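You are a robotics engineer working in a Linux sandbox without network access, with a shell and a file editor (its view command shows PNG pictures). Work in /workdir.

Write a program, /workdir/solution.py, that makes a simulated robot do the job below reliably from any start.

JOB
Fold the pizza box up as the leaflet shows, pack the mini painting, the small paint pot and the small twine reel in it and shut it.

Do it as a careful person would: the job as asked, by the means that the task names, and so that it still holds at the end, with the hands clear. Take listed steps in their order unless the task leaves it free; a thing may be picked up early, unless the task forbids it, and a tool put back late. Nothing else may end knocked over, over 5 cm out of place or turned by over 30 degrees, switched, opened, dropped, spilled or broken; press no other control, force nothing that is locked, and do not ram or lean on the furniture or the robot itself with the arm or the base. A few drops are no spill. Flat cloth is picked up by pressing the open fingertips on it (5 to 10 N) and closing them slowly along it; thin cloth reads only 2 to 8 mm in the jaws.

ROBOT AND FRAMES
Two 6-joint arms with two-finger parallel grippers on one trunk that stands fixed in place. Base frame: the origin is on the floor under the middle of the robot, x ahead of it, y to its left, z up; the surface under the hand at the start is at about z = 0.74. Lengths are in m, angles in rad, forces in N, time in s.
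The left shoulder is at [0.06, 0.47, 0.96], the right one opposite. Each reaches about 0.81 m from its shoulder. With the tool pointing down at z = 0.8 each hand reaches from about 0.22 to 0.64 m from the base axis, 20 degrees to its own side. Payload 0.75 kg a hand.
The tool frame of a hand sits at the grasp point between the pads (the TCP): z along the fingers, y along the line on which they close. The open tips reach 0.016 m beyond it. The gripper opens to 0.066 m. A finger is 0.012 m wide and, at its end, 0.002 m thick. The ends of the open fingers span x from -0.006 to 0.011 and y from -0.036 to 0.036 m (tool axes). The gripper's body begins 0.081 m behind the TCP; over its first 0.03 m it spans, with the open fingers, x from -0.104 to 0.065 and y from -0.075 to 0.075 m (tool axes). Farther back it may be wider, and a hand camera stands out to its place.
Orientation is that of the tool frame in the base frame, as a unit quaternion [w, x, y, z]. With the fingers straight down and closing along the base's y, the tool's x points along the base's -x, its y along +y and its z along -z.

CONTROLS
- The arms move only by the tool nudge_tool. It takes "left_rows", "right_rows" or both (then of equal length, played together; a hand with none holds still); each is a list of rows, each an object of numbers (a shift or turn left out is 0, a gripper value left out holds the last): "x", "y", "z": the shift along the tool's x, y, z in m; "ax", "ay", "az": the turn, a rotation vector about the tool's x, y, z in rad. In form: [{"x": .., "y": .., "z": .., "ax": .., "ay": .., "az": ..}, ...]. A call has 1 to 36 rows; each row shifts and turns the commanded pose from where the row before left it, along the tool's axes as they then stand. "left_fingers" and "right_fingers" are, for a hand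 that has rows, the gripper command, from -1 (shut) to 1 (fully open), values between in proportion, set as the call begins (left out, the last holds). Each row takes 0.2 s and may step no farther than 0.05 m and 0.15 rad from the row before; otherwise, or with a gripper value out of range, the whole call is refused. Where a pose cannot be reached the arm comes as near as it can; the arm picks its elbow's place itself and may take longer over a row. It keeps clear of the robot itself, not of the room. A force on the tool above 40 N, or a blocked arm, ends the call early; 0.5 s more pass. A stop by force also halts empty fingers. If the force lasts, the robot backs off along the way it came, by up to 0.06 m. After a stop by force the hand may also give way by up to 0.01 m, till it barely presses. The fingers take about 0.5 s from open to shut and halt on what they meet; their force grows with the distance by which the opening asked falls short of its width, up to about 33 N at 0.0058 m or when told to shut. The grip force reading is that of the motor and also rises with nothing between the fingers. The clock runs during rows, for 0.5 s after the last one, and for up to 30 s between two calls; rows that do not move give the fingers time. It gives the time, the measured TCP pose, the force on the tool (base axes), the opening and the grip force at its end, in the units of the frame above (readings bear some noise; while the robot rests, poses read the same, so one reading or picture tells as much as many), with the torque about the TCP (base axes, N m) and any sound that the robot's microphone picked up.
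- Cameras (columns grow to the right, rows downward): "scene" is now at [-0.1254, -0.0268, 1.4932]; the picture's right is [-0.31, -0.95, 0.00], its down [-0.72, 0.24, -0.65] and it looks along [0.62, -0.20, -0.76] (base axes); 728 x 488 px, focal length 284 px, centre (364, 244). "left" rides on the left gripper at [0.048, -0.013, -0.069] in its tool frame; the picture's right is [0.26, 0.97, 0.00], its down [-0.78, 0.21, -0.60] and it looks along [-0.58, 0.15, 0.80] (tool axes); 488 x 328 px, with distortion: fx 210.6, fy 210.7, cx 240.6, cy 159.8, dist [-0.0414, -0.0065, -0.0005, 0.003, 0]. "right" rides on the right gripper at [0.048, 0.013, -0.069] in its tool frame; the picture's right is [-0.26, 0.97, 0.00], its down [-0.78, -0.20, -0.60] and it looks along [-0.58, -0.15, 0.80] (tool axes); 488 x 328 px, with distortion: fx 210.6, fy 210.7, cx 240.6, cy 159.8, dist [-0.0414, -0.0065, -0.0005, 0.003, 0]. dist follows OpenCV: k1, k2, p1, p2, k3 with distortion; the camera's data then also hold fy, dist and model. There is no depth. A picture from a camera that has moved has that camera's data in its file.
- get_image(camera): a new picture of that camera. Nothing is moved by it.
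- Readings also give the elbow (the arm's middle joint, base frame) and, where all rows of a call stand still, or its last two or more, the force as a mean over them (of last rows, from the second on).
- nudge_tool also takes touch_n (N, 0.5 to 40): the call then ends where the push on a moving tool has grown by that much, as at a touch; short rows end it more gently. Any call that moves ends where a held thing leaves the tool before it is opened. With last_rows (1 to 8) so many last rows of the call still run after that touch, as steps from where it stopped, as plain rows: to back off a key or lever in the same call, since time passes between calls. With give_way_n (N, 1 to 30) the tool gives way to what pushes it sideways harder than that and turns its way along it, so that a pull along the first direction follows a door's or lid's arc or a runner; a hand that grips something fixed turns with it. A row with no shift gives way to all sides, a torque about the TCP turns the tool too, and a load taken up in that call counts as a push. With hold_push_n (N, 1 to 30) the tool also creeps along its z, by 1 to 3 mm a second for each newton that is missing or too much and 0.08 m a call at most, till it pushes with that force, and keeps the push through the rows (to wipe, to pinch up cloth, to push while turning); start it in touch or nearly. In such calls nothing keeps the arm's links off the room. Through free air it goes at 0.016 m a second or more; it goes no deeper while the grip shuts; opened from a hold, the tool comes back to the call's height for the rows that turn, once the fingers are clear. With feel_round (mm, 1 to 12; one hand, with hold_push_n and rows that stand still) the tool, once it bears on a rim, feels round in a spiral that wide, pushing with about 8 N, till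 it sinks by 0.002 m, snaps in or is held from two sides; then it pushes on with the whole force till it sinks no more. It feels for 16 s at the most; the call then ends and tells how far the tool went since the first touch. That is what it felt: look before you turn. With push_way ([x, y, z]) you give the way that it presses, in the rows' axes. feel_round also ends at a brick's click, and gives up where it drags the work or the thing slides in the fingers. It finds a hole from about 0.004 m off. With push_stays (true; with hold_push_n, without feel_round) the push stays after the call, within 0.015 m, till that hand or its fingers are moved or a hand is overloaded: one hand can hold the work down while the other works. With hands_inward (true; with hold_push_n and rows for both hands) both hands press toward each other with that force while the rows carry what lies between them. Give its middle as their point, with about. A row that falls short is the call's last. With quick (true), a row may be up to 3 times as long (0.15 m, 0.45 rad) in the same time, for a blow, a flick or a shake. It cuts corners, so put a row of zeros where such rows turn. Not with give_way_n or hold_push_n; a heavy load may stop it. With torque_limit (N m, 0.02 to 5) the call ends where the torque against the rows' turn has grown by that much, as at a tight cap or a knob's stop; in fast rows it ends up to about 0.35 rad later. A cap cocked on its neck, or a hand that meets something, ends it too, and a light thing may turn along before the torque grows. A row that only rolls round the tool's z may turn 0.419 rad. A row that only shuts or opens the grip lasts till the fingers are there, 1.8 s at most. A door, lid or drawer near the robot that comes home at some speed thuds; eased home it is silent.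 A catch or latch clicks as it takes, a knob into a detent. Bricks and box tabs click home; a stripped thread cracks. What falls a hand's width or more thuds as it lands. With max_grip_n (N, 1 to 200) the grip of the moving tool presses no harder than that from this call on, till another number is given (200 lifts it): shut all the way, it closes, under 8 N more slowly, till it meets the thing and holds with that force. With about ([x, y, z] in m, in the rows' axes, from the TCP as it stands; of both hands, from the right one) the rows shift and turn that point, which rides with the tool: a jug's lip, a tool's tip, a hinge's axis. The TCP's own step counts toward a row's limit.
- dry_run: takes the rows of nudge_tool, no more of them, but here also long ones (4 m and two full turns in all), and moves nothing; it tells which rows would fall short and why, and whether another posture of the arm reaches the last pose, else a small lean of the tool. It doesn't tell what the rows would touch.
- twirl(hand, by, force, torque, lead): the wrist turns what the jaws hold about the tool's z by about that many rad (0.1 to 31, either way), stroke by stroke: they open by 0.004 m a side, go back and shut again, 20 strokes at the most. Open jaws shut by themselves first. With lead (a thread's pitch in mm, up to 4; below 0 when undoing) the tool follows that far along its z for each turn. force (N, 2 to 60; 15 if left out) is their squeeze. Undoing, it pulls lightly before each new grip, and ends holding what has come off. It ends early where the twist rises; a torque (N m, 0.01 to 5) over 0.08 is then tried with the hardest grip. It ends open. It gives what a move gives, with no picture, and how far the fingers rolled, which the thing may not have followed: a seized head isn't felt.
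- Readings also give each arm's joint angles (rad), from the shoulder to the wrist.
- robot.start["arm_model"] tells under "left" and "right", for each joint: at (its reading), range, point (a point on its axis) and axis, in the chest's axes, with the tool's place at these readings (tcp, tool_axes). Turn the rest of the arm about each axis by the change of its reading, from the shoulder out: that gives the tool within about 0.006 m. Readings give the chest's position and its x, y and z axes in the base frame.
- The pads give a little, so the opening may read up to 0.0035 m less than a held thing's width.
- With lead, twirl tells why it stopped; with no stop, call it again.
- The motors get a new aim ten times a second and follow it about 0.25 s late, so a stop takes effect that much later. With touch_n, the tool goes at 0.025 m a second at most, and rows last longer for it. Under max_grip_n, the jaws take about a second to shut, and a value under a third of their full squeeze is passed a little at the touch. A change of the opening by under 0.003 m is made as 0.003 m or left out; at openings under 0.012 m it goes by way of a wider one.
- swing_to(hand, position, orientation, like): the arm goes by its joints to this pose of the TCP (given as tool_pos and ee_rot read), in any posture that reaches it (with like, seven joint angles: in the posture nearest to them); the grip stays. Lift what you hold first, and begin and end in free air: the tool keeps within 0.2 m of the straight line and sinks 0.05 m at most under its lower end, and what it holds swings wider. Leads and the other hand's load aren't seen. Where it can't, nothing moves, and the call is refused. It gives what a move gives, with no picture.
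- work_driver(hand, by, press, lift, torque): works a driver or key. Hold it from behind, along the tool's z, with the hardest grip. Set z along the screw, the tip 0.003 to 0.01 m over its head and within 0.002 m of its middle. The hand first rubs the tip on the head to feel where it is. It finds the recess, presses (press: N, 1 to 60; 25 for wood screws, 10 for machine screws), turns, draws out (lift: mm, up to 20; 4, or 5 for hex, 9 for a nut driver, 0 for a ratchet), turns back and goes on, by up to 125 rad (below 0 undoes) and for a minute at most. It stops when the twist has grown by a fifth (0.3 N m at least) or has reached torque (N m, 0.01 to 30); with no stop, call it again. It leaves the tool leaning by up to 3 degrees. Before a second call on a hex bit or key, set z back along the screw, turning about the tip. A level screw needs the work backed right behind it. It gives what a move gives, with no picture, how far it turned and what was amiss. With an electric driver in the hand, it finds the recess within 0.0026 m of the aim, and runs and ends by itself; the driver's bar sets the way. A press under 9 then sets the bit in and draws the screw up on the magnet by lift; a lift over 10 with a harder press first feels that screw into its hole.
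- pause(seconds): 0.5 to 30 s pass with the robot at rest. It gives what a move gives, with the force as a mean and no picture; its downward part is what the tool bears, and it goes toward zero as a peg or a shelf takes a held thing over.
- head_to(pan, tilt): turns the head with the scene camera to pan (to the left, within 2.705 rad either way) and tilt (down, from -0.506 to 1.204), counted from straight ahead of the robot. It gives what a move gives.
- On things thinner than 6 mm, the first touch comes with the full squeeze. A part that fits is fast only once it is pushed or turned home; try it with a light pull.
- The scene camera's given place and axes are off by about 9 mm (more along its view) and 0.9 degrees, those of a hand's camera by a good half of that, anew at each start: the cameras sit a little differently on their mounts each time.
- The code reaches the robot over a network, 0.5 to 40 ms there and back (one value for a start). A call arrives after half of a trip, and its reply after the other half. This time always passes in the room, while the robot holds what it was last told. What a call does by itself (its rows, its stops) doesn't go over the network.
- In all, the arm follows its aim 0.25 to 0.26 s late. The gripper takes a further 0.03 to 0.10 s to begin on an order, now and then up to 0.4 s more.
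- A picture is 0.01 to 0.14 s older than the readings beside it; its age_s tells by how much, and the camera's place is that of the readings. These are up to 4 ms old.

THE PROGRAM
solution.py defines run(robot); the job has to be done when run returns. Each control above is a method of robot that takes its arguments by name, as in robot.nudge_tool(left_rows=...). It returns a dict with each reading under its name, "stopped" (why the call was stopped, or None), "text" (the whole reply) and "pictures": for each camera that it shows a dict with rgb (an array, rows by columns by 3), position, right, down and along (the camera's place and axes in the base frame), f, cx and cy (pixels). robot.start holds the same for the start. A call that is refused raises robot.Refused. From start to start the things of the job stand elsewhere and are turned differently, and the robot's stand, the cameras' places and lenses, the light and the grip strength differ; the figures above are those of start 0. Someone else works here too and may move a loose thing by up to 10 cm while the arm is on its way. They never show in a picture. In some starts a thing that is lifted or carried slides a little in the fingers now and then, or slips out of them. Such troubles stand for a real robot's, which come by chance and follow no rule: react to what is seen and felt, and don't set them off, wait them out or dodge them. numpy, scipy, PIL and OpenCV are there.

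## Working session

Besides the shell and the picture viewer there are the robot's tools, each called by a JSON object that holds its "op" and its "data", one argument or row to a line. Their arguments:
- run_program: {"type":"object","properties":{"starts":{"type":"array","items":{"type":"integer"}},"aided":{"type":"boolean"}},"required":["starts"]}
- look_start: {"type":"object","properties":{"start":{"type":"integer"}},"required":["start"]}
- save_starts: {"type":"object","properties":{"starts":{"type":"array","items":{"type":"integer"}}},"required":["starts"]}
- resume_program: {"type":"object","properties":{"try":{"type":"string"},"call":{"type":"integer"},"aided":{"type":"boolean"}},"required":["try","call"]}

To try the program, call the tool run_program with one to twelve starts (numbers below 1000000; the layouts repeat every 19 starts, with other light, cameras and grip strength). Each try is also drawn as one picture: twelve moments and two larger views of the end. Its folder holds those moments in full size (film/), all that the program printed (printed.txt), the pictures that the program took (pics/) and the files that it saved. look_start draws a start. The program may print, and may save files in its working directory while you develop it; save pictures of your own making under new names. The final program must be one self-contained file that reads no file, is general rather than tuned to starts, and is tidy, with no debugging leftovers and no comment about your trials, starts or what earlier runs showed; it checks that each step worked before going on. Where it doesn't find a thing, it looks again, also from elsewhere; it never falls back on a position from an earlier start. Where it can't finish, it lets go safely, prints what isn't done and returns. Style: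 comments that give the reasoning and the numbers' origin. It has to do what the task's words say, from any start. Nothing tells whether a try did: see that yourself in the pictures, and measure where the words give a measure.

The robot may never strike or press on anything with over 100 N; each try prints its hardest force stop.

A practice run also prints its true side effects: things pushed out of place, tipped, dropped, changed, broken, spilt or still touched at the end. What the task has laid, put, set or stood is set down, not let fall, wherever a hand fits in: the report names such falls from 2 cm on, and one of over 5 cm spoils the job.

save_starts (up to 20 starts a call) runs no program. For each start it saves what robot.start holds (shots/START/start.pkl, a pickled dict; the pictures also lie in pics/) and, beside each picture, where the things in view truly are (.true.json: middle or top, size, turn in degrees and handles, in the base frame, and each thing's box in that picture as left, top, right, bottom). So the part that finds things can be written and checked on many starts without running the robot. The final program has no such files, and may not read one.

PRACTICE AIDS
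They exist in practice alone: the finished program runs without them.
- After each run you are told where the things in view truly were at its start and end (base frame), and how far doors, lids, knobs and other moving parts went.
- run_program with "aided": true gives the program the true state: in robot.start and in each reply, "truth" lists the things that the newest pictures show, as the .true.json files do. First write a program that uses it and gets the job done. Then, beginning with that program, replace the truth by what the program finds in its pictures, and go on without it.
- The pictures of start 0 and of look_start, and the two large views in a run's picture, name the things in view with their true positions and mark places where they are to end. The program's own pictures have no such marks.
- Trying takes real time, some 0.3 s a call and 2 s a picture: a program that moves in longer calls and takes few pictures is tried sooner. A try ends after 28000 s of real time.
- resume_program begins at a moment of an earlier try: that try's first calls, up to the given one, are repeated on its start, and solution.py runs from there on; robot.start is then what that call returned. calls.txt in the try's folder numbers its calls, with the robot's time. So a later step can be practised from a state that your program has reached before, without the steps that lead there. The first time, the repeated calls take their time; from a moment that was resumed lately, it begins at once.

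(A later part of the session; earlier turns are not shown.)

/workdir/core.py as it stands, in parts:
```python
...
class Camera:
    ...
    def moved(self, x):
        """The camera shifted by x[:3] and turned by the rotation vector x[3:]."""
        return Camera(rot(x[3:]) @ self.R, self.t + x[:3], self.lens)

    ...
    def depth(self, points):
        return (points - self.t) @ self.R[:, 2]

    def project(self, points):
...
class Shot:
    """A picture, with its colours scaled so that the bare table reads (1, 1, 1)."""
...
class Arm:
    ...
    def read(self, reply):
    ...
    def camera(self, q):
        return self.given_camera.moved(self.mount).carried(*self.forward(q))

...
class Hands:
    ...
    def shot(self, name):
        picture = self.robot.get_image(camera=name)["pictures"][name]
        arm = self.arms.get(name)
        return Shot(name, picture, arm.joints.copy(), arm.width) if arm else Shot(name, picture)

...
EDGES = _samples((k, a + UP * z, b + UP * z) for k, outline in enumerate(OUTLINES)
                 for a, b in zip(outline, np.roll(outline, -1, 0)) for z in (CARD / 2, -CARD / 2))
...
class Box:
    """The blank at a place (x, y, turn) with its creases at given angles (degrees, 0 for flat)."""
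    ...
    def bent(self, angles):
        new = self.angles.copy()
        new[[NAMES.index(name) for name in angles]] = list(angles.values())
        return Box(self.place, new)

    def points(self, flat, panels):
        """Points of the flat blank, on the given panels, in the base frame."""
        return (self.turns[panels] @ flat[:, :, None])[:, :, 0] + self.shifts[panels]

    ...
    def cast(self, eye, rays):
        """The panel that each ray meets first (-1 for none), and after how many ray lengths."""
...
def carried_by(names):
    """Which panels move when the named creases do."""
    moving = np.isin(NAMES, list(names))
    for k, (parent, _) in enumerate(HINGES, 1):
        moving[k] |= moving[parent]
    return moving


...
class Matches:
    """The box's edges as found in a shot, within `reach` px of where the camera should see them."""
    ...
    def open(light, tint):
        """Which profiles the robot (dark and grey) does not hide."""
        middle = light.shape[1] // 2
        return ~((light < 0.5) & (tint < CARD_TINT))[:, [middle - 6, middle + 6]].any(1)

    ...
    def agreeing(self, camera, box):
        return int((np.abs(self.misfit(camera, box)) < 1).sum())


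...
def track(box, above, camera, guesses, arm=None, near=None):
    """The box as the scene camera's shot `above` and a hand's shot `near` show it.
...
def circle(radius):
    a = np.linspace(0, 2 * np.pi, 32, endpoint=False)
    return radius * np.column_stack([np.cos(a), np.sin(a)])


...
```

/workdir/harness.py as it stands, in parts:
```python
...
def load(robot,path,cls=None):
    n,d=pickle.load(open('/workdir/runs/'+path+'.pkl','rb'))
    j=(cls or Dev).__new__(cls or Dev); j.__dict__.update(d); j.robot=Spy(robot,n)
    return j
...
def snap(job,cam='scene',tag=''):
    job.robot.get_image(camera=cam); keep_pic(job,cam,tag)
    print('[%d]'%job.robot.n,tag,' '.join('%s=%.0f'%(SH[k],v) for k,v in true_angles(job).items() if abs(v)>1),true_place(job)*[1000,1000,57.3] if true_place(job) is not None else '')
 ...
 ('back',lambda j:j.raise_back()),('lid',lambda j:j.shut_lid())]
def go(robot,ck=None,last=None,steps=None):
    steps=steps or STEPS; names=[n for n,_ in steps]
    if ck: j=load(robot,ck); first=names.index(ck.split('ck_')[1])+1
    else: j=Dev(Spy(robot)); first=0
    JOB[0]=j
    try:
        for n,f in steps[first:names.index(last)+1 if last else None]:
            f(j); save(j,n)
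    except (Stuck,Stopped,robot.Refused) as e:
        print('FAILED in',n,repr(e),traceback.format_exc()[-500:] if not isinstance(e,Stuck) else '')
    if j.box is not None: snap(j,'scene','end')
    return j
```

{"op": "run_program", "data": {
  "starts": [0,12,5,9],
  "aided": true
}}

```text
start 0: the program ran to its end; ended at 362 s after 258 calls; force stops 2, the hardest at 40 N; side effects: none; picture: runs/068_start0/film.png
truly, at the start (base frame, m): pizza box middle [0.372, -0.217, 0.741], turned -175.0 degrees; mini painting middle [0.451, 0.087, 0.752], turned -99.0 degrees; pizza box inside top [0.373, -0.219, 0.743], turned -175.0 degrees; small paint pot middle [0.362, 0.102, 0.754], turned -99.0 degrees; small twine reel middle [0.285, 0.115, 0.754], turned -99.0 degrees; kit tray middle [0.372, 0.1, 0.745], turned -99.0 degrees; pizza box inner wall middle [0.356, -0.043, 0.741], turned to 0.0 degrees (shut 90.0, open 0.0); pizza box wall top middle [0.359, -0.07, 0.741], turned to -0.0 degrees (shut 90.0, open 0.0); pizza box front wall middle [0.361, -0.097, 0.741], turned to -0.0 degrees (shut 90.0, open 0.0); pizza box right front ear middle [0.246, -0.106, 0.741], turned to -0.0 degrees (shut 90.0, open 0.0); pizza box left front ear middle [0.476, -0.085, 0.741], turned to -0.0 degrees (shut 90.0, open 0.0); pizza box right side middle [0.257, -0.228, 0.741], turned to 0.0 degrees (shut 90.0, open 0.0); pizza box right back ear middle [0.269, -0.348, 0.741], turned to 0.0 degrees (shut 90.0, open 0.0); pizza box back wall middle [0.384, -0.338, 0.741], turned to -0.0 degrees (shut 90.0, open 0.0); pizza box left side middle [0.488, -0.207, 0.741], turned to 0.0 degrees (shut 90.0, open 0.0); pizza box left back ear middle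 [0.499, -0.326, 0.741], turned to 0.0 degrees (shut 90.0, open 0.0)
truly, at the end (base frame, m): pizza box middle [0.411, -0.243, 0.741], turned 163.0 degrees; mini painting middle [0.451, 0.087, 0.752], turned -99.0 degrees; pizza box inside top [0.411, -0.245, 0.743], turned 163.0 degrees; small paint pot middle [0.362, 0.102, 0.754], turned -99.0 degrees; small twine reel middle [0.285, 0.115, 0.754], turned -99.0 degrees; pizza box right side middle [0.322, -0.216, 0.766], turned to 84.7 degrees (shut 90.0, open 0.0); pizza box right back ear middle [0.278, -0.327, 0.765], turned to -18.9 degrees (shut 90.0, open 0.0); pizza box right front ear middle [0.348, -0.097, 0.765], turned to -18.8 degrees (shut 90.0, open 0.0); pizza box front wall middle [0.447, -0.128, 0.742], turned to 0.2 degrees (shut 90.0, open 0.0); pizza box back wall middle [0.376, -0.359, 0.741], turned to 0.0 degrees (shut 90.0, open 0.0); pizza box left side middle [0.504, -0.272, 0.765], turned to 76.3 degrees (shut 90.0, open 0.0); pizza box wall top middle [0.455, -0.102, 0.742], turned to -0.1 degrees (shut 90.0, open 0.0); pizza box inner wall middle [0.463, -0.076, 0.742], turned to -0.1 degrees (shut 90.0, open 0.0); pizza box left back ear middle [0.469, -0.387, 0.765], turned to -0.1 degrees (shut 90.0, open 0.0); pizza box left front ear middle [0.54, -0.155, 0.765], turned to 1.0 degrees (shut 90.0, open 0.0); pizza box right lid wing middle [0.24, -0.441, 0.742], turned to 0.1 degrees (shut 90.0, open 0.0)
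truly, parts that move: pizza box inner wall turns from 90 (shut) to 0 (open) degrees: 0 at the start, -0.1 to 0 on the way, -0.1 at the end; pizza box wall top turns from 90 (shut) to 0 (open) degrees: -0 at the start, -0.1 to -0 on the way, -0.1 at the end; pizza box front wall turns from 90 (shut) to 0 (open) degrees: -0 at the start, -0 to 0.6 on the way, 0.2 at the end; pizza box right front ear turns from 90 (shut) to 0 (open) degrees: -0 at the start, -35.7 to 0.2 on the way, -18.8 at the end; pizza box left front ear turns from 90 (shut) to 0 (open) degrees: -0 at the start, -8.8 to 1.4 on the way, 1 at the end; pizza box right side turns from 90 (shut) to 0 (open) degrees: 0 at the start, 0 to 149.3 on the way, 84.7 at the end; pizza box right back ear turns from 90 (shut) to 0 (open) degrees: 0 at the start, -35.7 to 0.4 on the way, -18.9 at the end; pizza box back wall turns from 90 (shut) to 0 (open) degrees: -0 at the start, -0.2 to 0.2 on the way, 0 at the end
0.3s
[128] look -  | at [ 397. -238.  -16.] err [-0.7  0.1 -0.6] play 0 share 0.82 0.2s
[131] look r  | at [ 396. -238.  -16.] err [-0.7  0.1 -0.6] play 1 share 0.78 0.3s
[132] prepared fold_up: 1 rooms [16.1 20.5] box 18.0 2.6s
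[148] look r nS=20(-4) | at [ 404. -241.  -16.] err [-1.2  0.1 -0.4] play 1 share 0.78 0.4s
[149] prepared fold_up: 1 rooms [16.7 21. ] box 9.4 0.0s
[164] look r nS=36 | at [ 422. -246.  -17.] err [-0.7  0.1 -0.2] play 0 share 0.83 0.4s
[164] shift clamp [91.6  0.  28. ] from [ 422. -246.  -17.] to [ 400. -244.  -16.]
[167] look r  | at [ 422. -247.  -17.] err [-0.3 -0.  -0.3] play 2 share 0.82 0.3s
[174] look -  | at [ 399. -244.  -16.] err [-0.5  0.3 -0.4] play 0 share 0.79 0.2s
[177] look r  | at [ 399. -244.  -16.] err [-0.6  0.4 -0.4] play 0 share 0.83 0.3s
[178] prepared fold_up: 1 rooms [16.  21.1] box 13.9 1.7s
   [188] STOPPED stopped in row 1 (right hand): the held thing left the tool; the commanded pose is now the measured one @ fold:1373 close_on:1370 step:1333
[199] look r nS=78 nFE=0(+14)!! nBE=0(+14)!! | at [ 407. -244.  -16.] err [-0.4  0.5 -0.3] play 0 share 0.73 0.4s
[203] look r nFE=0(+14)!! nBE=0(+14)!! | at [ 407. -244.  -16.] err [-0.3  0.5 -0.4] play 2 share 0.82 0.3s
[204] prepared fold_up: 0 rooms [17.3 20.8] box 6.7 0.4s
   [213] STOPPED stopped in row 1 (right hand): the force on the tool passed its limit at 40 N (the readings are from after the stop); the commanded pose is now the me @ fold_up:1435 flatten:1379 step:1333
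[223] look r nS=82 nFE=0(+18)!! nBE=0(+18)!! | at [ 422. -247.  -18.] err [-0.7  0.2 -0.5] play 1 share 0.83 0.4s
[223] shift clamp [91.6  0.  28. ] from [ 422. -247.  -18.] to [ 400. -244.  -16.]
[227] look r nFE=0(+18)!! nBE=0(+18)!! | at [ 422. -247.  -18.] err [-0.3  0.1 -0.5] play 1 share 0.80 0.3s
[234] look - nFE=0(+18)!! nBE=0(+18)!! | at [ 402. -243.  -17.] err [-0.1  0.4 -0.6] play 0 share 0.78 0.2s
[237] look r nFE=0(+18)!! nBE=0(+18)!! | at [ 402. -243.  -17.] err [-0.1  0.4 -0.6] play 1 share 0.74 0.3s
[238] prepared fold_up: 1 rooms [16.2 21.3] box 10.3 1.8s
   [247] STOPPED stopped in row 1 (right hand): the force on the tool passed its limit at 40 N (the readings are from after the stop); the commanded pose is now the me @ fold_up:1435 flatten:1379 step:1333
[257] look r nS=84 nFE=0(+19)!! nBE=0(+19)!! | at [ 413. -246.  -17.] err [-0.3 -0.1 -0.4] play 1 share 0.76 0.4s
CHECKPOINT ns call 257 t=361 real 196 cpu 19
[258] end fS=76 nS=85 nFE=-19 nBE=-19 [ 411. -243.  -17.]

start 12: the program ran to its end; ended at 508 s after 357 calls; force stops 4, the hardest at 49 N; side effects: none; picture: runs/068_start12/film.png
truly, at the start (base frame, m): pizza box middle [0.368, -0.109, 0.741], turned 165.0 degrees; mini painting middle [0.455, 0.193, 0.752], turned -92.0 degrees; pizza box inside top [0.367, -0.11, 0.743], turned 165.0 degrees; small paint pot middle [0.365, 0.197, 0.754], turned -92.0 degrees; small twine reel middle [0.288, 0.199, 0.754], turned -92.0 degrees; pizza box right side middle [0.256, -0.079, 0.741], turned to 0.0 degrees (shut 90.0, open 0.0); pizza box right front ear middle [0.287, 0.039, 0.741], turned to -0.0 degrees (shut 90.0, open 0.0); pizza box front wall middle [0.399, 0.008, 0.741], turned to -0.0 degrees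 (shut 90.0, open 0.0); pizza box right back ear middle [0.226, -0.196, 0.741], turned to 0.0 degrees (shut 90.0, open 0.0); pizza box wall top middle [0.406, 0.034, 0.741], turned to -0.0 degrees (shut 90.0, open 0.0); pizza box inner wall middle [0.412, 0.06, 0.741], turned to 0.0 degrees (shut 90.0, open 0.0); pizza box back wall middle [0.337, -0.226, 0.741], turned to -0.0 degrees (shut 90.0, open 0.0); pizza box left side middle [0.48, -0.138, 0.741], turned to 0.0 degrees (shut 90.0, open 0.0); pizza box left front ear middle [0.511, -0.02, 0.741], turned to -0.0 degrees (shut 90.0, open 0.0); pizza box left back ear middle [0.449, -0.255, 0.741], turned to 0.0 degrees (shut 90.0, open 0.0); kit tray middle [0.375, 0.196, 0.745], turned -92.0 degrees
truly, at the end (base frame, m): pizza box middle [0.415, -0.24, 0.741], turned 170.0 degrees; mini painting middle [0.455, 0.193, 0.752], turned -92.0 degrees; pizza box inside top [0.414, -0.241, 0.743], turned 170.0 degrees; small paint pot middle [0.365, 0.197, 0.754], turned -92.0 degrees; small twine reel middle [0.288, 0.199, 0.754], turned -92.0 degrees; pizza box right side middle [0.323, -0.223, 0.766], turned to 85.4 degrees (shut 90.0, open 0.0); pizza box right front ear middle [0.338, -0.102, 0.765], turned to -13.1 degrees (shut 90.0, open 0.0); pizza box right back ear middle [0.296, -0.34, 0.765], turned to -13.2 degrees (shut 90.0, open 0.0); pizza box front wall middle [0.436, -0.121, 0.742], turned to 0.3 degrees (shut 90.0, open 0.0); pizza box back wall middle [0.393, -0.359, 0.742], turned to 0.0 degrees (shut 90.0, open 0.0); pizza box left side middle [0.508, -0.256, 0.765], turned to 82.9 degrees (shut 90.0, open 0.0); pizza box wall top middle [0.441, -0.094, 0.742], turned to 0.1 degrees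 (shut 90.0, open 0.0); pizza box inner wall middle [0.446, -0.067, 0.742], turned to 0.1 degrees (shut 90.0, open 0.0); pizza box left front ear middle [0.531, -0.136, 0.765], turned to -2.6 degrees (shut 90.0, open 0.0); pizza box left back ear middle [0.489, -0.375, 0.765], turned to -5.4 degrees (shut 90.0, open 0.0); pizza box right lid wing middle [0.268, -0.457, 0.742], turned to 0.2 degrees (shut 90.0, open 0.0)
truly, parts that move: pizza box right side turns from 90 (shut) to 0 (open) degrees: 0 at the start, 0 to 148.9 on the way, 85.4 at the end; pizza box right front ear turns from 90 (shut) to 0 (open) degrees: -0 at the start, -33.6 to 0.6 on the way, -13.1 at the end; pizza box front wall turns from 90 (shut) to 0 (open) degrees: -0 at the start, -0 to 0.6 on the way, 0.3 at the end; pizza box right back ear turns from 90 (shut) to 0 (open) degrees: 0 at the start, -33.8 to 0.4 on the way, -13.2 at the end; pizza box wall top turns from 90 (shut) to 0 (open) degrees: -0 at the start, -0.1 to 0.2 on the way, 0.1 at the end; pizza box inner wall turns from 90 (shut) to 0 (open) degrees: 0 at the start, -0.1 to 0.2 on the way, 0.1 at the end; pizza box back wall turns from 90 (shut) to 0 (open) degrees: -0 at the start, -0.2 to 0.3 on the way, 0 at the end; pizza box left side turns from 90 (shut) to 0 (open) degrees: 0 at the start, 0 to 146.1 on the way, 82.9 at the end
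5] shift clamp [-91.6   0.   28. ] from [ 440. -234.   -5.] to [ 400. -232.   -8.]
[259] look r fBE=0(+5) | at [ 440. -234.   -5.] err [ 1.6  0.5 -0.1] play 1 share 0.92 0.3s
[266] look - fBE=0(+5) | at [ 402. -233.   -8.] err [ 1.6 -0.3 -0.8] play 0 share 0.95 0.2s
[269] look r fBE=0(+5) | at [ 401. -233.   -8.] err [ 1.4 -0.3 -0.8] play 2 share 0.87 0.3s
[270] prepared fold_up: 1 rooms [19.1 19.6] box 14.6 2.0s
   [279] STOPPED stopped in row 1 (right hand): the force on the tool passed its limit at 49 N (the readings are from after the stop); the commanded pose is now the me @ fold_up:1435 flatten:1379 step:1333
[289] look r nS=80 nFE=0(+9)!! fBE=0(+5) nBE=0(+9)!! | at [ 416. -235.   -9.] err [ 0.8 -0.2 -0.1] play 1 share 0.80 0.4s
[289] shift clamp [91.6  0.  28. ] from [ 416. -235.   -9.] to [ 400. -232.   -8.]
[293] look r nFE=0(+9)!! fBE=0(+5) nBE=0(+9)!! | at [ 416. -235.   -9.] err [ 1.  -0.2 -0.2] play 2 share 0.79 0.3s
[300] look - nFE=0(+9)!! fBE=0(+5) nBE=0(+9)!! | at [ 401. -232.   -8.] err [2.  0.  0.1] play 0 share 0.84 0.2s
[303] look r nFE=0(+9)!! fBE=0(+5) nBE=0(+9)!! | at [ 401. -232.   -8.] err [1.8 0.1 0.1] play 3 share 0.76 0.3s
[304] prepared fold_up: 1 rooms [19.3 19.6] box 14.7 1.9s
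   [313] STOPPED stopped in row 1 (right hand): the force on the tool passed its limit at 40 N (the readings are from after the stop); the commanded pose is now the me @ fold_up:1435 flatten:1379 step:1333
[323] look r nS=84 nFE=0(+13)!! fBE=0(+5) nBE=0(+13)!! | at [ 420. -234.  -10.] err [ 1.8  0.4 -0.6] play 1 share 0.76 0.4s
[323] shift clamp [91.6  0.  28. ] from [ 420. -234.  -10.] to [ 400. -232.   -8.]
[327] look r nFE=0(+13)!! fBE=0(+5) nBE=0(+13)!! | at [ 420. -234.  -10.] err [ 2.1  0.3 -0.6] play 2 share 0.80 0.3s
[334] look - nFE=0(+13)!! fBE=0(+5) nBE=0(+13)!! | at [ 401. -233.   -8.] err [ 1.4  0.2 -0.1] play 0 share 0.82 0.2s
[337] look r nFE=0(+13)!! fBE=0(+5) nBE=0(+13)!! | at [ 401. -233.   -8.] err [ 1.3  0.2 -0.1] play 2 share 0.74 0.3s
[338] prepared fold_up: 1 rooms [19.2 19.6] box 14.0 1.9s
   [346] STOPPED stopped in row 1 (right hand): the force on the tool passed its limit at 40 N (the readings are from after the stop); the commanded pose is now the me @ fold_up:1435 flatten:1379 step:1333
[356] look r nS=85 nFE=0(+13)!! fBE=0(+5) nBE=0(+13)!! | at [ 414. -237.  -10.] err [ 1.   0.4 -0.5] play 2 share 0.76 0.4s
CHECKPOINT ns call 356 t=507 real 277 cpu 25
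[357] end fS=83 nS=85 fFE=-3 nFE=-13 fBE=-5 nBE=-13 [ 415. -240.  -10.]

start 5: the program ran to its end; ended at 184 s after 118 calls; force stops 0; side effects: none; picture: runs/068_start5/film.png
truly, at the start (base frame, m): pizza box middle [0.293, -0.194, 0.741], turned 177.0 degrees; mini painting middle [0.38, 0.159, 0.752], turned 73.0 degrees; pizza box inside top [0.293, -0.196, 0.743], turned 177.0 degrees; small paint pot middle [0.466, 0.133, 0.754], turned 73.0 degrees; small twine reel middle [0.541, 0.111, 0.754], turned 73.0 degrees; kit tray middle [0.457, 0.136, 0.745], turned 73.0 degrees; yellow t-shirt middle [0.465, 0.405, 0.762], its own corners (two of the hem, then the upper outer ends) [[0.515, 0.429, 0.743], [0.461, 0.399, 0.742], [0.432, 0.467, 0.741], [0.509, 0.29, 0.741]], the middle of its top edge [0.419, 0.37, 0.742], 22% lying open; pizza box front wall middle [0.299, -0.074, 0.741], turned to -0.0 degrees (shut 90.0, open 0.0); pizza box left side middle [0.409, -0.2, 0.741], turned to 0.0 degrees (shut 90.0, open 0.0); pizza box wall top middle [0.3, -0.046, 0.741], turned to -0.0 degrees (shut 90.0, open 0.0); pizza box left front ear middle [0.415, -0.078, 0.741], turned to -0.0 degrees (shut 90.0, open 0.0); pizza box right side middle [0.178, -0.189, 0.741], turned to 0.0 degrees (shut 90.0, open 0.0); pizza box back wall middle [0.287, -0.315, 0.741], turned to -0.0 degrees (shut 90.0, open 0.0); pizza box inner wall middle [0.302, -0.02, 0.741], turned to 0.0 degrees (shut 90.0, open 0.0); pizza box left back ear middle [0.403, -0.32, 0.741], turned to 0.0 degrees (shut 90.0, open 0.0); box leaflet middle [0.58, -0.266, 0.873], turned -94.0 degrees
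truly, at the end (base frame, m): pizza box middle [0.281, -0.195, 0.741], turned 178.0 degrees; mini painting middle [0.38, 0.159, 0.752], turned 73.0 degrees; pizza box inside top [0.281, -0.197, 0.743], turned 178.0 degrees; small paint pot middle [0.466, 0.133, 0.754], turned 73.0 degrees; small twine reel middle [0.541, 0.111, 0.754], turned 73.0 degrees; pizza box left side middle [0.396, -0.2, 0.744], turned to 6.8 degrees (shut 90.0, open 0.0); pizza box left back ear middle [0.391, -0.32, 0.744], turned to 0.1 degrees (shut 90.0, open 0.0); pizza box left front ear middle [0.401, -0.078, 0.744], turned to -0.0 degrees (shut 90.0, open 0.0); box leaflet middle [0.58, -0.266, 0.873], turned -94.0 degrees; pizza box back wall middle [0.276, -0.316, 0.742], turned to 0.1 degrees (shut 90.0, open 0.0); pizza box front wall middle [0.286, -0.075, 0.742], turned to 0.2 degrees (shut 90.0, open 0.0); pizza box wall top middle [0.287, -0.047, 0.742], turned to -0.0 degrees (shut 90.0, open 0.0); pizza box inner wall middle [0.288, -0.02, 0.742], turned to -0.0 degrees (shut 90.0, open 0.0); pizza box left lid wing middle [0.377, -0.439, 0.742], turned to 0.1 degrees (shut 90.0, open 0.0); pizza box right side middle [0.165, -0.19, 0.742], turned to 0.0 degrees (shut 90.0, open 0.0); pizza box lid middle [0.271, -0.431, 0.742], turned to -0.1 degrees (shut 90.0, open 0.0)
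truly, parts that move: pizza box front wall turns from 90 (shut) to 0 (open) degrees: -0 at the start, -0 to 0.2 on the way, 0.2 at the end; pizza box left side turns from 90 (shut) to 0 (open) degrees: 0 at the start, 0 to 9.6 on the way, 6.8 at the end; pizza box wall top turns from 90 (shut) to 0 (open) degrees: -0 at the start, -0 to -0 on the way, -0 at the end; pizza box left front ear turns from 90 (shut) to 0 (open) degrees: -0 at the start, -0 to -0 on the way, -0 at the end; pizza box right side turns from 90 (shut) to 0 (open) degrees: 0 at the start, 0 to 0 on the way, 0 at the end; pizza box back wall turns from 90 (shut) to 0 (open) degrees: -0 at the start, -0 to 0.1 on the way, 0.1 at the end; pizza box inner wall turns from 90 (shut) to 0 (open) degrees: 0 at the start, 0 to 0 on the way, -0 at the end; pizza box left back ear turns from 90 (shut) to 0 (open) degrees: 0 at the start, 0 to 0.1 on the way, 0.1 at the end
CHECKPOINT cal call 36 t=77 real 36 cpu 7
[39] look r  | at [ 291. -199.   -4.] err [0. 0. 0.] play 1 share 0.85 0.2s
[40] prepared fold_up: 0 rooms [13.5  0.4] box 2.9 0.3s
[55] look r fS=98(+91)!! | at [ 307. -199.   -9.] err [27.9  1.3 -6.9] play 1 share 0.25 0.4s
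[57] look - fS=69(+62)!! | at [ 279. -200.   -3.] err [-0.1  0.4 -0.6] play 0 share 0.91 0.3s
[57] shift clamp [91.6  0.  28. ] from [ 279. -200.   -3.] to [ 312. -184.  -16.]
[60] look r fS=69(+62)!! | at [ 279. -200.   -3.] err [-0.2  0.4 -0.6] play 1 share 0.73 0.3s
[67] look - fS=68(+62)!! | at [ 279. -200.   -3.] err [-0.3  0.4 -0.6] play 0 share 0.87 0.2s
[67] shift clamp [91.6  0.  28. ] from [ 279. -200.   -3.] to [ 312. -160.  -12.]
[70] look r fS=69(+62)!! | at [ 279. -200.   -3.] err [-0.2  0.4 -0.6] play 1 share 0.72 0.3s
[77] look - fS=68(+62)!! | at [ 279. -200.   -3.] err [-0.3  0.4 -0.6] play 0 share 0.87 0.2s
[77] shift clamp [91.6  0.  28. ] from [ 279. -200.   -3.] to [ 312. -184.  -16.]
[80] look r fS=69(+62)!! | at [ 279. -200.   -3.] err [-0.2  0.4 -0.6] play 1 share 0.74 0.3s
[87] look - fS=68(+62)!! | at [ 279. -200.   -3.] err [-0.3  0.4 -0.6] play 0 share 0.87 0.2s
[87] shift clamp [91.6  0.  28. ] from [ 279. -200.   -3.] to [ 312. -184.  -16.]
[90] look r fS=69(+62)!! | at [ 279. -200.   -3.] err [-0.2  0.4 -0.6] play 1 share 0.73 0.3s
[97] look - fS=69(+62)!! | at [ 279. -200.   -3.] err [-0.3  0.4 -0.6] play 0 share 0.87 0.2s
[97] shift clamp [91.6  0.  28. ] from [ 279. -200.   -3.] to [ 312. -184.  -16.]
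[100] look r fS=69(+62)!! | at [ 279. -200.   -3.] err [-0.3  0.4 -0.6] play 1 share 0.75 0.3s
[107] look - fS=69(+62)!! | at [ 279. -200.   -3.] err [-0.3  0.4 -0.6] play 0 share 0.87 0.2s
[107] shift clamp [91.6  0.  28. ] from [ 279. -200.   -3.] to [ 312. -184.  -16.]
[110] look r fS=68(+62)!! | at [ 279. -200.   -3.] err [-0.3  0.4 -0.6] play 1 share 0.71 0.3s
[117] look - fS=69(+62)!! | at [ 279. -200.   -3.] err [-0.3  0.4 -0.6] play 0 share 0.87 0.2s
FAILED in fs Stuck('the box does not stay where it is put') 
[118] end fS=7 [ 281. -195.   -2.]

start 9: the program ran to its end; ended at 256 s after 158 calls; force stops 1, the hardest at 40 N; side effects: none; picture: runs/068_start9/film.png
truly, at the start (base frame, m): pizza box middle [0.257, -0.065, 0.741], turned -174.0 degrees; mini painting middle [0.389, 0.245, 0.752], turned 104.0 degrees; pizza box inside top [0.257, -0.066, 0.743], turned -174.0 degrees; small paint pot middle [0.477, 0.266, 0.754], turned 104.0 degrees; small twine reel middle [0.552, 0.285, 0.754], turned 104.0 degrees; pizza box left side middle [0.372, -0.052, 0.741], turned to 0.0 degrees (shut 90.0, open 0.0); pizza box left front ear middle [0.358, 0.07, 0.741], turned to -0.0 degrees (shut 90.0, open 0.0); pizza box front wall middle [0.244, 0.056, 0.741], turned to -0.0 degrees (shut 90.0, open 0.0); pizza box left back ear middle [0.385, -0.171, 0.741], turned to 0.0 degrees (shut 90.0, open 0.0); pizza box wall top middle [0.241, 0.083, 0.741], turned to -0.0 degrees (shut 90.0, open 0.0); pizza box back wall middle [0.27, -0.185, 0.741], turned to -0.0 degrees (shut 90.0, open 0.0); pizza box inner wall middle [0.238, 0.109, 0.741], turned to 0.0 degrees (shut 90.0, open 0.0); kit tray middle [0.467, 0.264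, 0.745], turned 104.0 degrees; box leaflet middle [0.621, -0.154, 0.873], turned -95.0 degrees; pizza box left lid wing middle [0.389, -0.291, 0.741], turned to 0.0 degrees (shut 90.0, open 0.0); pizza box lid middle [0.283, -0.299, 0.741], turned to 0.0 degrees (shut 90.0, open 0.0)
truly, at the end (base frame, m): pizza box middle [0.285, -0.128, 0.742], turned -176.0 degrees; mini painting middle [0.389, 0.245, 0.752], turned 104.0 degrees; pizza box inside top [0.285, -0.13, 0.743], turned -176.0 degrees; small paint pot middle [0.477, 0.266, 0.754], turned 104.0 degrees; small twine reel middle [0.552, 0.285, 0.754], turned 104.0 degrees; pizza box left side middle [0.4, -0.119, 0.744], turned to 5.3 degrees (shut 90.0, open 0.0); pizza box left back ear middle [0.409, -0.239, 0.744], turned to 0.3 degrees (shut 90.0, open 0.0); pizza box left front ear middle [0.391, 0.003, 0.744], turned to -0.0 degrees (shut 90.0, open 0.0); pizza box back wall middle [0.294, -0.248, 0.742], turned to -0.0 degrees (shut 90.0, open 0.0); pizza box front wall middle [0.276, -0.007, 0.742], turned to 0.1 degrees (shut 90.0, open 0.0); pizza box wall top middle [0.274, 0.02, 0.742], turned to -0.1 degrees (shut 90.0, open 0.0); box leaflet middle [0.621, -0.154, 0.873], turned -95.0 degrees; pizza box inner wall middle [0.271, 0.047, 0.742], turned to -0.0 degrees (shut 90.0, open 0.0); pizza box right side middle [0.17, -0.137, 0.742], turned to 0.3 degrees (shut 90.0, open 0.0); pizza box left lid wing middle [0.409, -0.358, 0.742], turned to 0.1 degrees (shut 90.0, open 0.0); pizza box right back ear middle [0.179, -0.257, 0.742], turned to 0.3 degrees (shut 90.0, open 0.0)
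truly, parts that move: pizza box left side turns from 90 (shut) to 0 (open) degrees: 0 at the start, 0 to 22.2 on the way, 5.3 at the end; pizza box left front ear turns from 90 (shut) to 0 (open) degrees: -0 at the start, -0 to -0 on the way, -0 at the end; pizza box front wall turns from 90 (shut) to 0 (open) degrees: -0 at the start, -0 to 0.5 on the way, 0.1 at the end; pizza box left back ear turns from 90 (shut) to 0 (open) degrees: 0 at the start, 0 to 0.3 on the way, 0.3 at the end; pizza box wall top turns from 90 (shut) to 0 (open) degrees: -0 at the start, -0.1 to -0 on the way, -0.1 at the end; pizza box back wall turns from 90 (shut) to 0 (open) degrees: -0 at the start, -0 to 0.1 on the way, -0 at the end; pizza box inner wall turns from 90 (shut) to 0 (open) degrees: 0 at the start, 0 to 0 on the way, -0 at the end; pizza box left lid wing turns from 90 (shut) to 0 (open) degrees: 0 at the start, 0 to 0.1 on the way, 0.1 at the end
s
[51] prepared fold_up: 0 rooms [22.4  8.5] box 20.3 0.9s
[67] look r fS=100(+93)!! | at [ 327. -124.   -0.] err [30.9  4.8 -5.6] play 0 share 0.26 0.4s
[69] look - fS=66(+59)!! | at [ 297. -128.    5.] err [1.2 0.3 0. ] play 0 share 0.85 0.3s
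[72] look r fS=66(+59)!! | at [ 297. -128.    5.] err [1.2 0.3 0. ] play 0 share 0.73 0.3s
[73] prepared fold_up: 0 rooms [17.8  4.8] box 3.1 0.3s
   [84] STOPPED stopped in row 2 (right hand): the force on the tool passed its limit at 40 N (the readings are from after the stop); the commanded pose is now the me @ fold_up:1435 flatten:1379 step:1333
[94] look r fS=74(+69)!! | at [ 301. -126.    4.] err [ 9.4  0.2 -1.6] play 4 share 0.49 0.4s
[97] look - fS=67(+62)!! | at [ 293. -127.    5.] err [ 1.  -0.   0.1] play 0 share 0.88 0.3s
[97] shift clamp [91.6  0.  28. ] from [ 293. -127.    5.] to [ 312. -124.    4.]
[100] look r fS=67(+61)!! | at [ 293. -127.    5.] err [1.1 0.  0.1] play 1 share 0.76 0.3s
[107] look - fS=66(+61)!! | at [ 293. -127.    5.] err [ 0.9 -0.   0.1] play 0 share 0.85 0.2s
[107] shift clamp [91.6  0.  28. ] from [ 293. -127.    5.] to [ 312. -124.    4.]
[110] look r fS=67(+61)!! | at [ 293. -127.    5.] err [1.  0.1 0.1] play 1 share 0.77 0.3s
[117] look - fS=66(+61)!! | at [ 293. -127.    5.] err [ 0.8 -0.   0.1] play 0 share 0.81 0.2s
[117] shift clamp [91.6  0.  28. ] from [ 293. -127.    5.] to [ 312. -124.    4.]
[120] look r fS=67(+61)!! | at [ 293. -127.    5.] err [1.  0.1 0.1] play 1 share 0.76 0.3s
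[127] look - fS=66(+61)!! | at [ 293. -127.    5.] err [ 1.  -0.1  0.1] play 0 share 0.84 0.2s
[127] shift clamp [91.6  0.  28. ] from [ 293. -127.    5.] to [ 312. -124.    4.]
[130] look r fS=67(+61)!! | at [ 293. -127.    5.] err [1.1 0.1 0.1] play 1 share 0.76 0.3s
[137] look - fS=67(+61)!! | at [ 293. -127.    5.] err [0.9 0.  0.1] play 0 share 0.84 0.2s
[137] shift clamp [91.6  0.  28. ] from [ 293. -127.    5.] to [ 312. -124.    4.]
[140] look r fS=66(+61)!! | at [ 293. -127.    5.] err [0.9 0.  0.1] play 1 share 0.74 0.3s
[147] look - fS=66(+61)!! | at [ 293. -127.    5.] err [ 0.9 -0.   0.1] play 0 share 0.81 0.2s
[147] shift clamp [91.6  0.  28. ] from [ 293. -127.    5.] to [ 312. -124.    4.]
[150] look r fS=67(+61)!! | at [ 293. -127.    5.] err [ 1.  -0.   0.1] play 1 share 0.76 0.3s
[157] look - fS=66(+61)!! | at [ 293. -127.    5.] err [ 0.9 -0.1  0.1] play 0 share 0.81 0.2s
FAILED in fs Stuck('the box does not stay where it is put') 
[158] end fS=5 [ 285. -128.    4.]
```

```bash
cd /workdir && python3 - <<'EOF'
s=open('harness.py').read()
s=s.replace("def go(robot,ck=None,last=None,steps=None):\n","def quiet():\n    global OUT\n    OUT=sys.stdout; sys.stdout=open('log.txt','w',buffering=1)\ndef go(robot,ck=None,last=None,steps=None):\n    quiet()\n")
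s=s.replace("    if j.box is not None: snap(j,'scene','end')\n    return j","    if j.box is not None: snap(j,'scene','end')\n    print(''.join(open('log.txt').readlines()[-2:]),file=OUT)\n    return j")
open('harness.py','w').write(s)
EOF
cat > rl.py <<'EOF'
"""replay looks offline"""
import sys,pickle,glob,numpy as np,cv2,time
from core import *
np.set_printoptions(precision=1,suppress=True,linewidth=200)
def loadlook(f):
    d=pickle.load(open(f,'rb')); above=Shot('scene',d['above']); cam=above.given.moved(d['err'])
    arm=d['arm']; near=Shot(arm.name,*d['near']) if arm else None
    return d,Box(*d['box']),above,cam,arm,near
def truebox(d):
    tp,ta=d['truth']; g=d['gauge'] if d['gauge'] is not None else np.zeros(3)
    return Box(tp+g/[1000,1000,57.3]).bent(ta)
def overlay(shot,cam,boxes,k=2,crop=None):
    im=cv2.resize(np.clip(shot.rgb[...,::-1]*190,0,255).astype(np.uint8),None,fx=k,fy=k,interpolation=cv2.INTER_CUBIC)
    for b,c in zip(boxes,((0,0,255),(0,200,0),(255,0,0))):
        P=b.points(EDGES[0],EDGES[2]); P=P[(b.cast(cam.t,P-cam.t)[1]>0.985)&(cam.depth(P)>0.02)]
        for p in cam.project(P): 
            if np.abs(p).max()<3000: cv2.circle(im,tuple(np.round((p+0.5)*k-0.5).astype(int)),0 if k<3 else 1,c,-1)
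    if crop is not None:
        c=(cam.project(crop)*k).astype(int); x0=max(0,c[0]-488); y0=max(0,c[1]-328); im=im[y0:y0+656,x0:x0+976]
        im=cv2.copyMakeBorder(im,0,656-im.shape[0],0,976-im.shape[1],0)
    return im
def show(f,out=None):
    d,box,above,cam,arm,near=loadlook(f)
    b,play,share=out or track(box,above,cam,d['guesses'],arm,near)
    T=truebox(d); print((b.place-T.place)*[1000,1000,57.3],b.angles-T.angles,share,play*1e3)
    ims=[overlay(above,cam,[b,T],4,b.origin+[0,-0.06,0])]
    if arm: ims.append(overlay(near,arm.camera(near.joints+arm.usual_offsets+play),[b,T])[::-1,::-1])
    cv2.imwrite('tmp/m.png',np.hstack(ims))
if __name__=='__main__': show(sys.argv[1])
EOF
python3 rl.py runs/068_start5/look_0055.pkl; grep -h "look r fS\|look r nS\|CHECK" runs/068_start0/printed.txt runs/068_start12/printed.txt | cut -c1-130
```

```text
[27.9  1.3 -6.9] [ 0.  -0.2  0.   0.  -0.1  0.   0.  91.   0.   0.  -0.1 -0.1  0.  -0.1  0. ] 0.25386996904024767 [ 0.1  0.6  0.6 -0.4  0.6 -0.2]
CHECKPOINT cal call 36 t=79 real 36 cpu 7
[55] look r fS=9 | at [ 359. -223.    5.] err [-0.1  0.6 -0.6] play 1 share 0.68 0.4s
[70] look r fS=24 | at [ 338. -227.    5.] err [-0.1  0.2 -0.7] play 1 share 0.73 0.4s
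[90] look r fS=87(+42)!! | at [ 346. -225.   -2.] err [29.7  6.4 -7. ] play 1 share 0.25 0.4s
[95] look r fS=44 | at [ 317. -231.    5.] err [ 0.8  0.8 -0.1] play 2 share 0.81 0.3s
[117] look r fS=94(+18)!! | at [ 326. -229.    3.] err [12.7  2.  -2.4] play 2 share 0.53 0.4s
CHECKPOINT fs call 117 t=179 real 93 cpu 10
[121] look r fS=77 | at [ 313. -230.    5.] err [ 0.  1. -0.] play 2 share 0.84 0.3s
[148] look r nS=20(-4) | at [ 404. -241.  -16.] err [-1.2  0.1 -0.4] play 1 share 0.78 0.4s
[164] look r nS=36 | at [ 422. -246.  -17.] err [-0.7  0.1 -0.2] play 0 share 0.83 0.4s
[199] look r nS=78 nFE=0(+14)!! nBE=0(+14)!! | at [ 407. -244.  -16.] err [-0.4  0.5 -0.3] play 0 share 0.73 0.4s
[223] look r nS=82 nFE=0(+18)!! nBE=0(+18)!! | at [ 422. -247.  -18.] err [-0.7  0.2 -0.5] play 1 share 0.83 0.4s
[257] look r nS=84 nFE=0(+19)!! nBE=0(+19)!! | at [ 413. -246.  -17.] err [-0.3 -0.1 -0.4] play 1 share 0.76 0.4s
CHECKPOINT ns call 257 t=361 real 196 cpu 19
CHECKPOINT cal call 37 t=94 real 40 cpu 7
[57] look r fS=6 | at [ 355. -104.  -14.] err [ 0.8 -0.3  0. ] play 0 share 0.60 0.4s
[72] look r fS=22 | at [ 339. -103.  -14.] err [ 0.6 -0.7  0.2] play 1 share 0.71 0.4s
[88] look r fS=36 | at [318. -99. -14.] err [ 0.4 -0.1  0.2] play 0 share 0.73 0.4s
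[111] look r fS=73 | at [315. -98. -14.] err [ 0.  -1.1 -0.5] play 1 share 0.88 0.4s
[132] look r fS=91(+8) fFE=0(+5) fBE=0(+5) | at [293. -95. -13.] err [ 5.4 -1.5 -1.5] play 3 share 0.55 0.4s
CHECKPOINT fs call 132 t=212 real 108 cpu 10
[135] look r fS=83 fFE=0(+5) fBE=0(+5) | at [288. -94. -12.] err [-0.  -1.1 -0.3] play 1 share 0.90 0.3s
[161] look r nS=3 fFE=0(+5) fBE=0(+5) | at [ 404. -231.   -9.] err [0.4 0.4 0.1] play 1 share 0.76 0.4s
[180] look r fS=79(-4) nS=19(-4) fFE=0(+5) fBE=0(+5) | at [ 414. -236.   -8.] err [0.9 0.4 0.1] play 2 share 0.81 0.4s
[196] look r nS=37 fFE=0(+4) fBE=0(+5) | at [ 424. -239.   -7.] err [ 1.2 -0.1 -0.7] play 2 share 0.86 0.4s
[231] look r nS=71 fFE=0(+4) fBE=0(+5) | at [ 409. -233.   -8.] err [ 1.   0.4 -0.2] play 2 share 0.86 0.4s
[255] look r nS=71 fBE=0(+5) | at [ 440. -234.   -5.] err [ 1.6  0.5 -0.1] play 1 share 0.91 0.4s
[289] look r nS=80 nFE=0(+9)!! fBE=0(+5) nBE=0(+9)!! | at [ 416. -235.   -9.] err [ 0.8 -0.2 -0.1] play 1 share 0.80 0.4s
[323] look r nS=84 nFE=0(+13)!! fBE=0(+5) nBE=0(+13)!! | at [ 420. -234.  -10.] err [ 1.8  0.4 -0.6] play 1 share 0.76 0.4s
[356] look r nS=85 nFE=0(+13)!! fBE=0(+5) nBE=0(+13)!! | at [ 414. -237.  -10.] err [ 1.   0.4 -0.5] play 2 share 0.76 0.4s
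CHECKPOINT ns call 356 t=507 real 277 cpu 25
```

View /workdir/tmp/m.png

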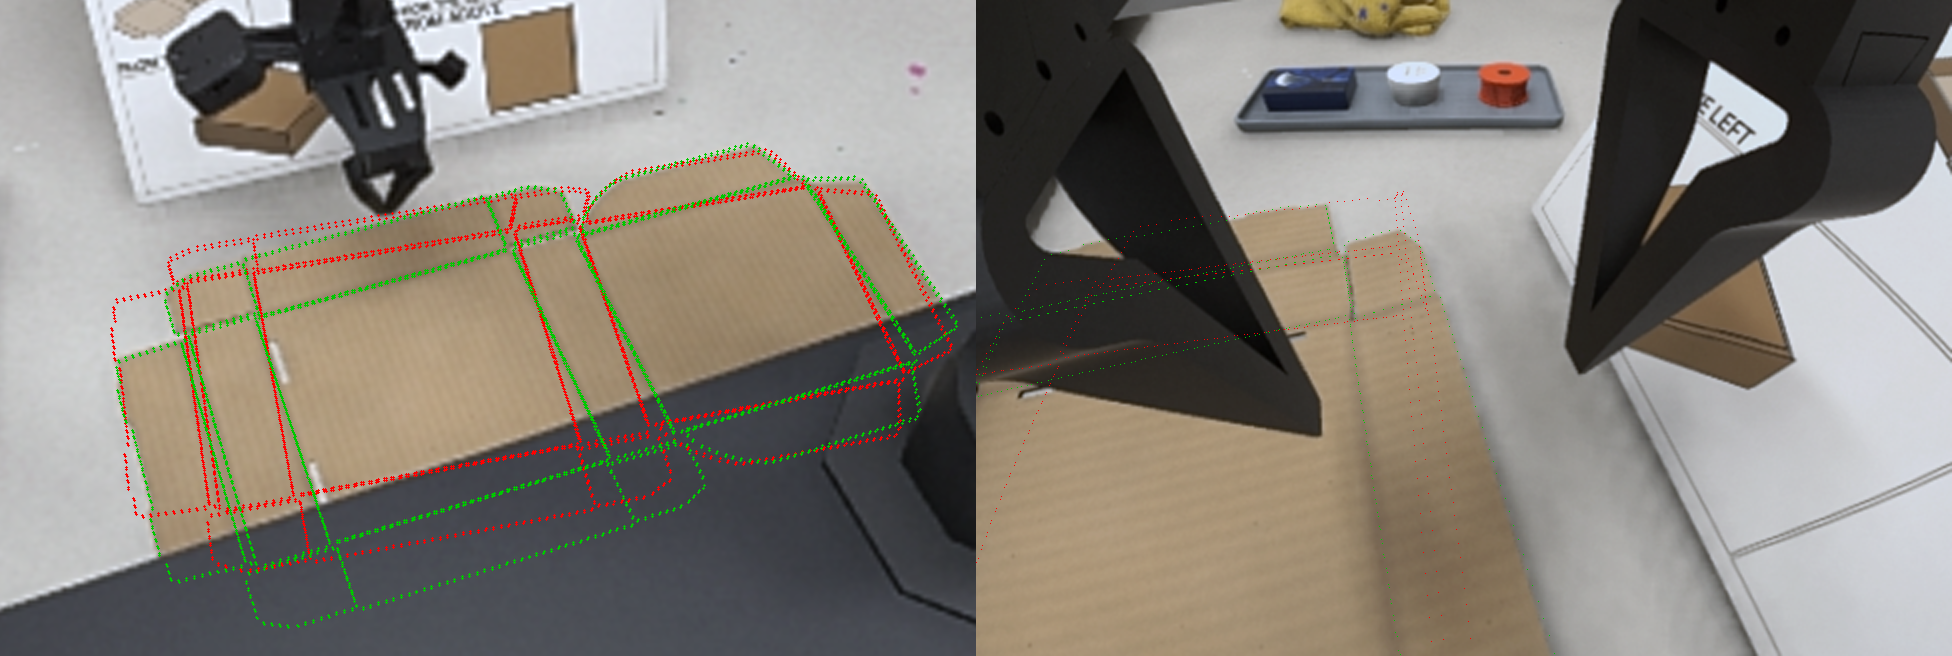

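```bash
cd /workdir && python3 rl.py runs/068_start5/look_0057.pkl; cat > t11.py <<'EOF'
from rl import *
d,box,above,cam,arm,near=loadlook(sys.argv[1]); T=truebox(d)
name=sys.argv[2]; mv=carried_by({name})
for a in range(0,118,6):
    m=Matches(above,cam,T.bent({name:a}),1.5,mv); print(a,round(m.score,2),len(m.flat),m.expected,m.agreeing(cam,T.bent({name:a})))
EOF
python3 t11.py runs/068_start5/look_0057.pkl "far side"
```

```text
[-0.1  0.4 -0.6] [ 0.  -0.2  0.   0.  -0.1  0.1  0.  62.1  0.   0.  -0.1 -0.1  0.  -0.1  0. ] 0.9070796460176991 [0. 0. 0. 0. 0. 0.]
0 9.46 73 81 54
6 9.86 78 91 78
12 9.79 78 92 68
18 1.07 37 101 24
24 -2.4 19 101 17
30 -6.96 17 170 16
36 -7.88 15 179 14
42 -6.74 15 160 14
48 -3.63 14 105 13
54 -2.37 20 104 15
60 4.44 51 92 31
66 7.36 65 90 64
72 8.21 67 82 66
78 -0.28 24 81 18
84 -1.87 16 81 15
90 -2.4 13 81 13
96 -2.62 12 81 12
102 -2.58 13 81 12
108 -2.71 13 81 13
114 -2.98 12 80 12
```

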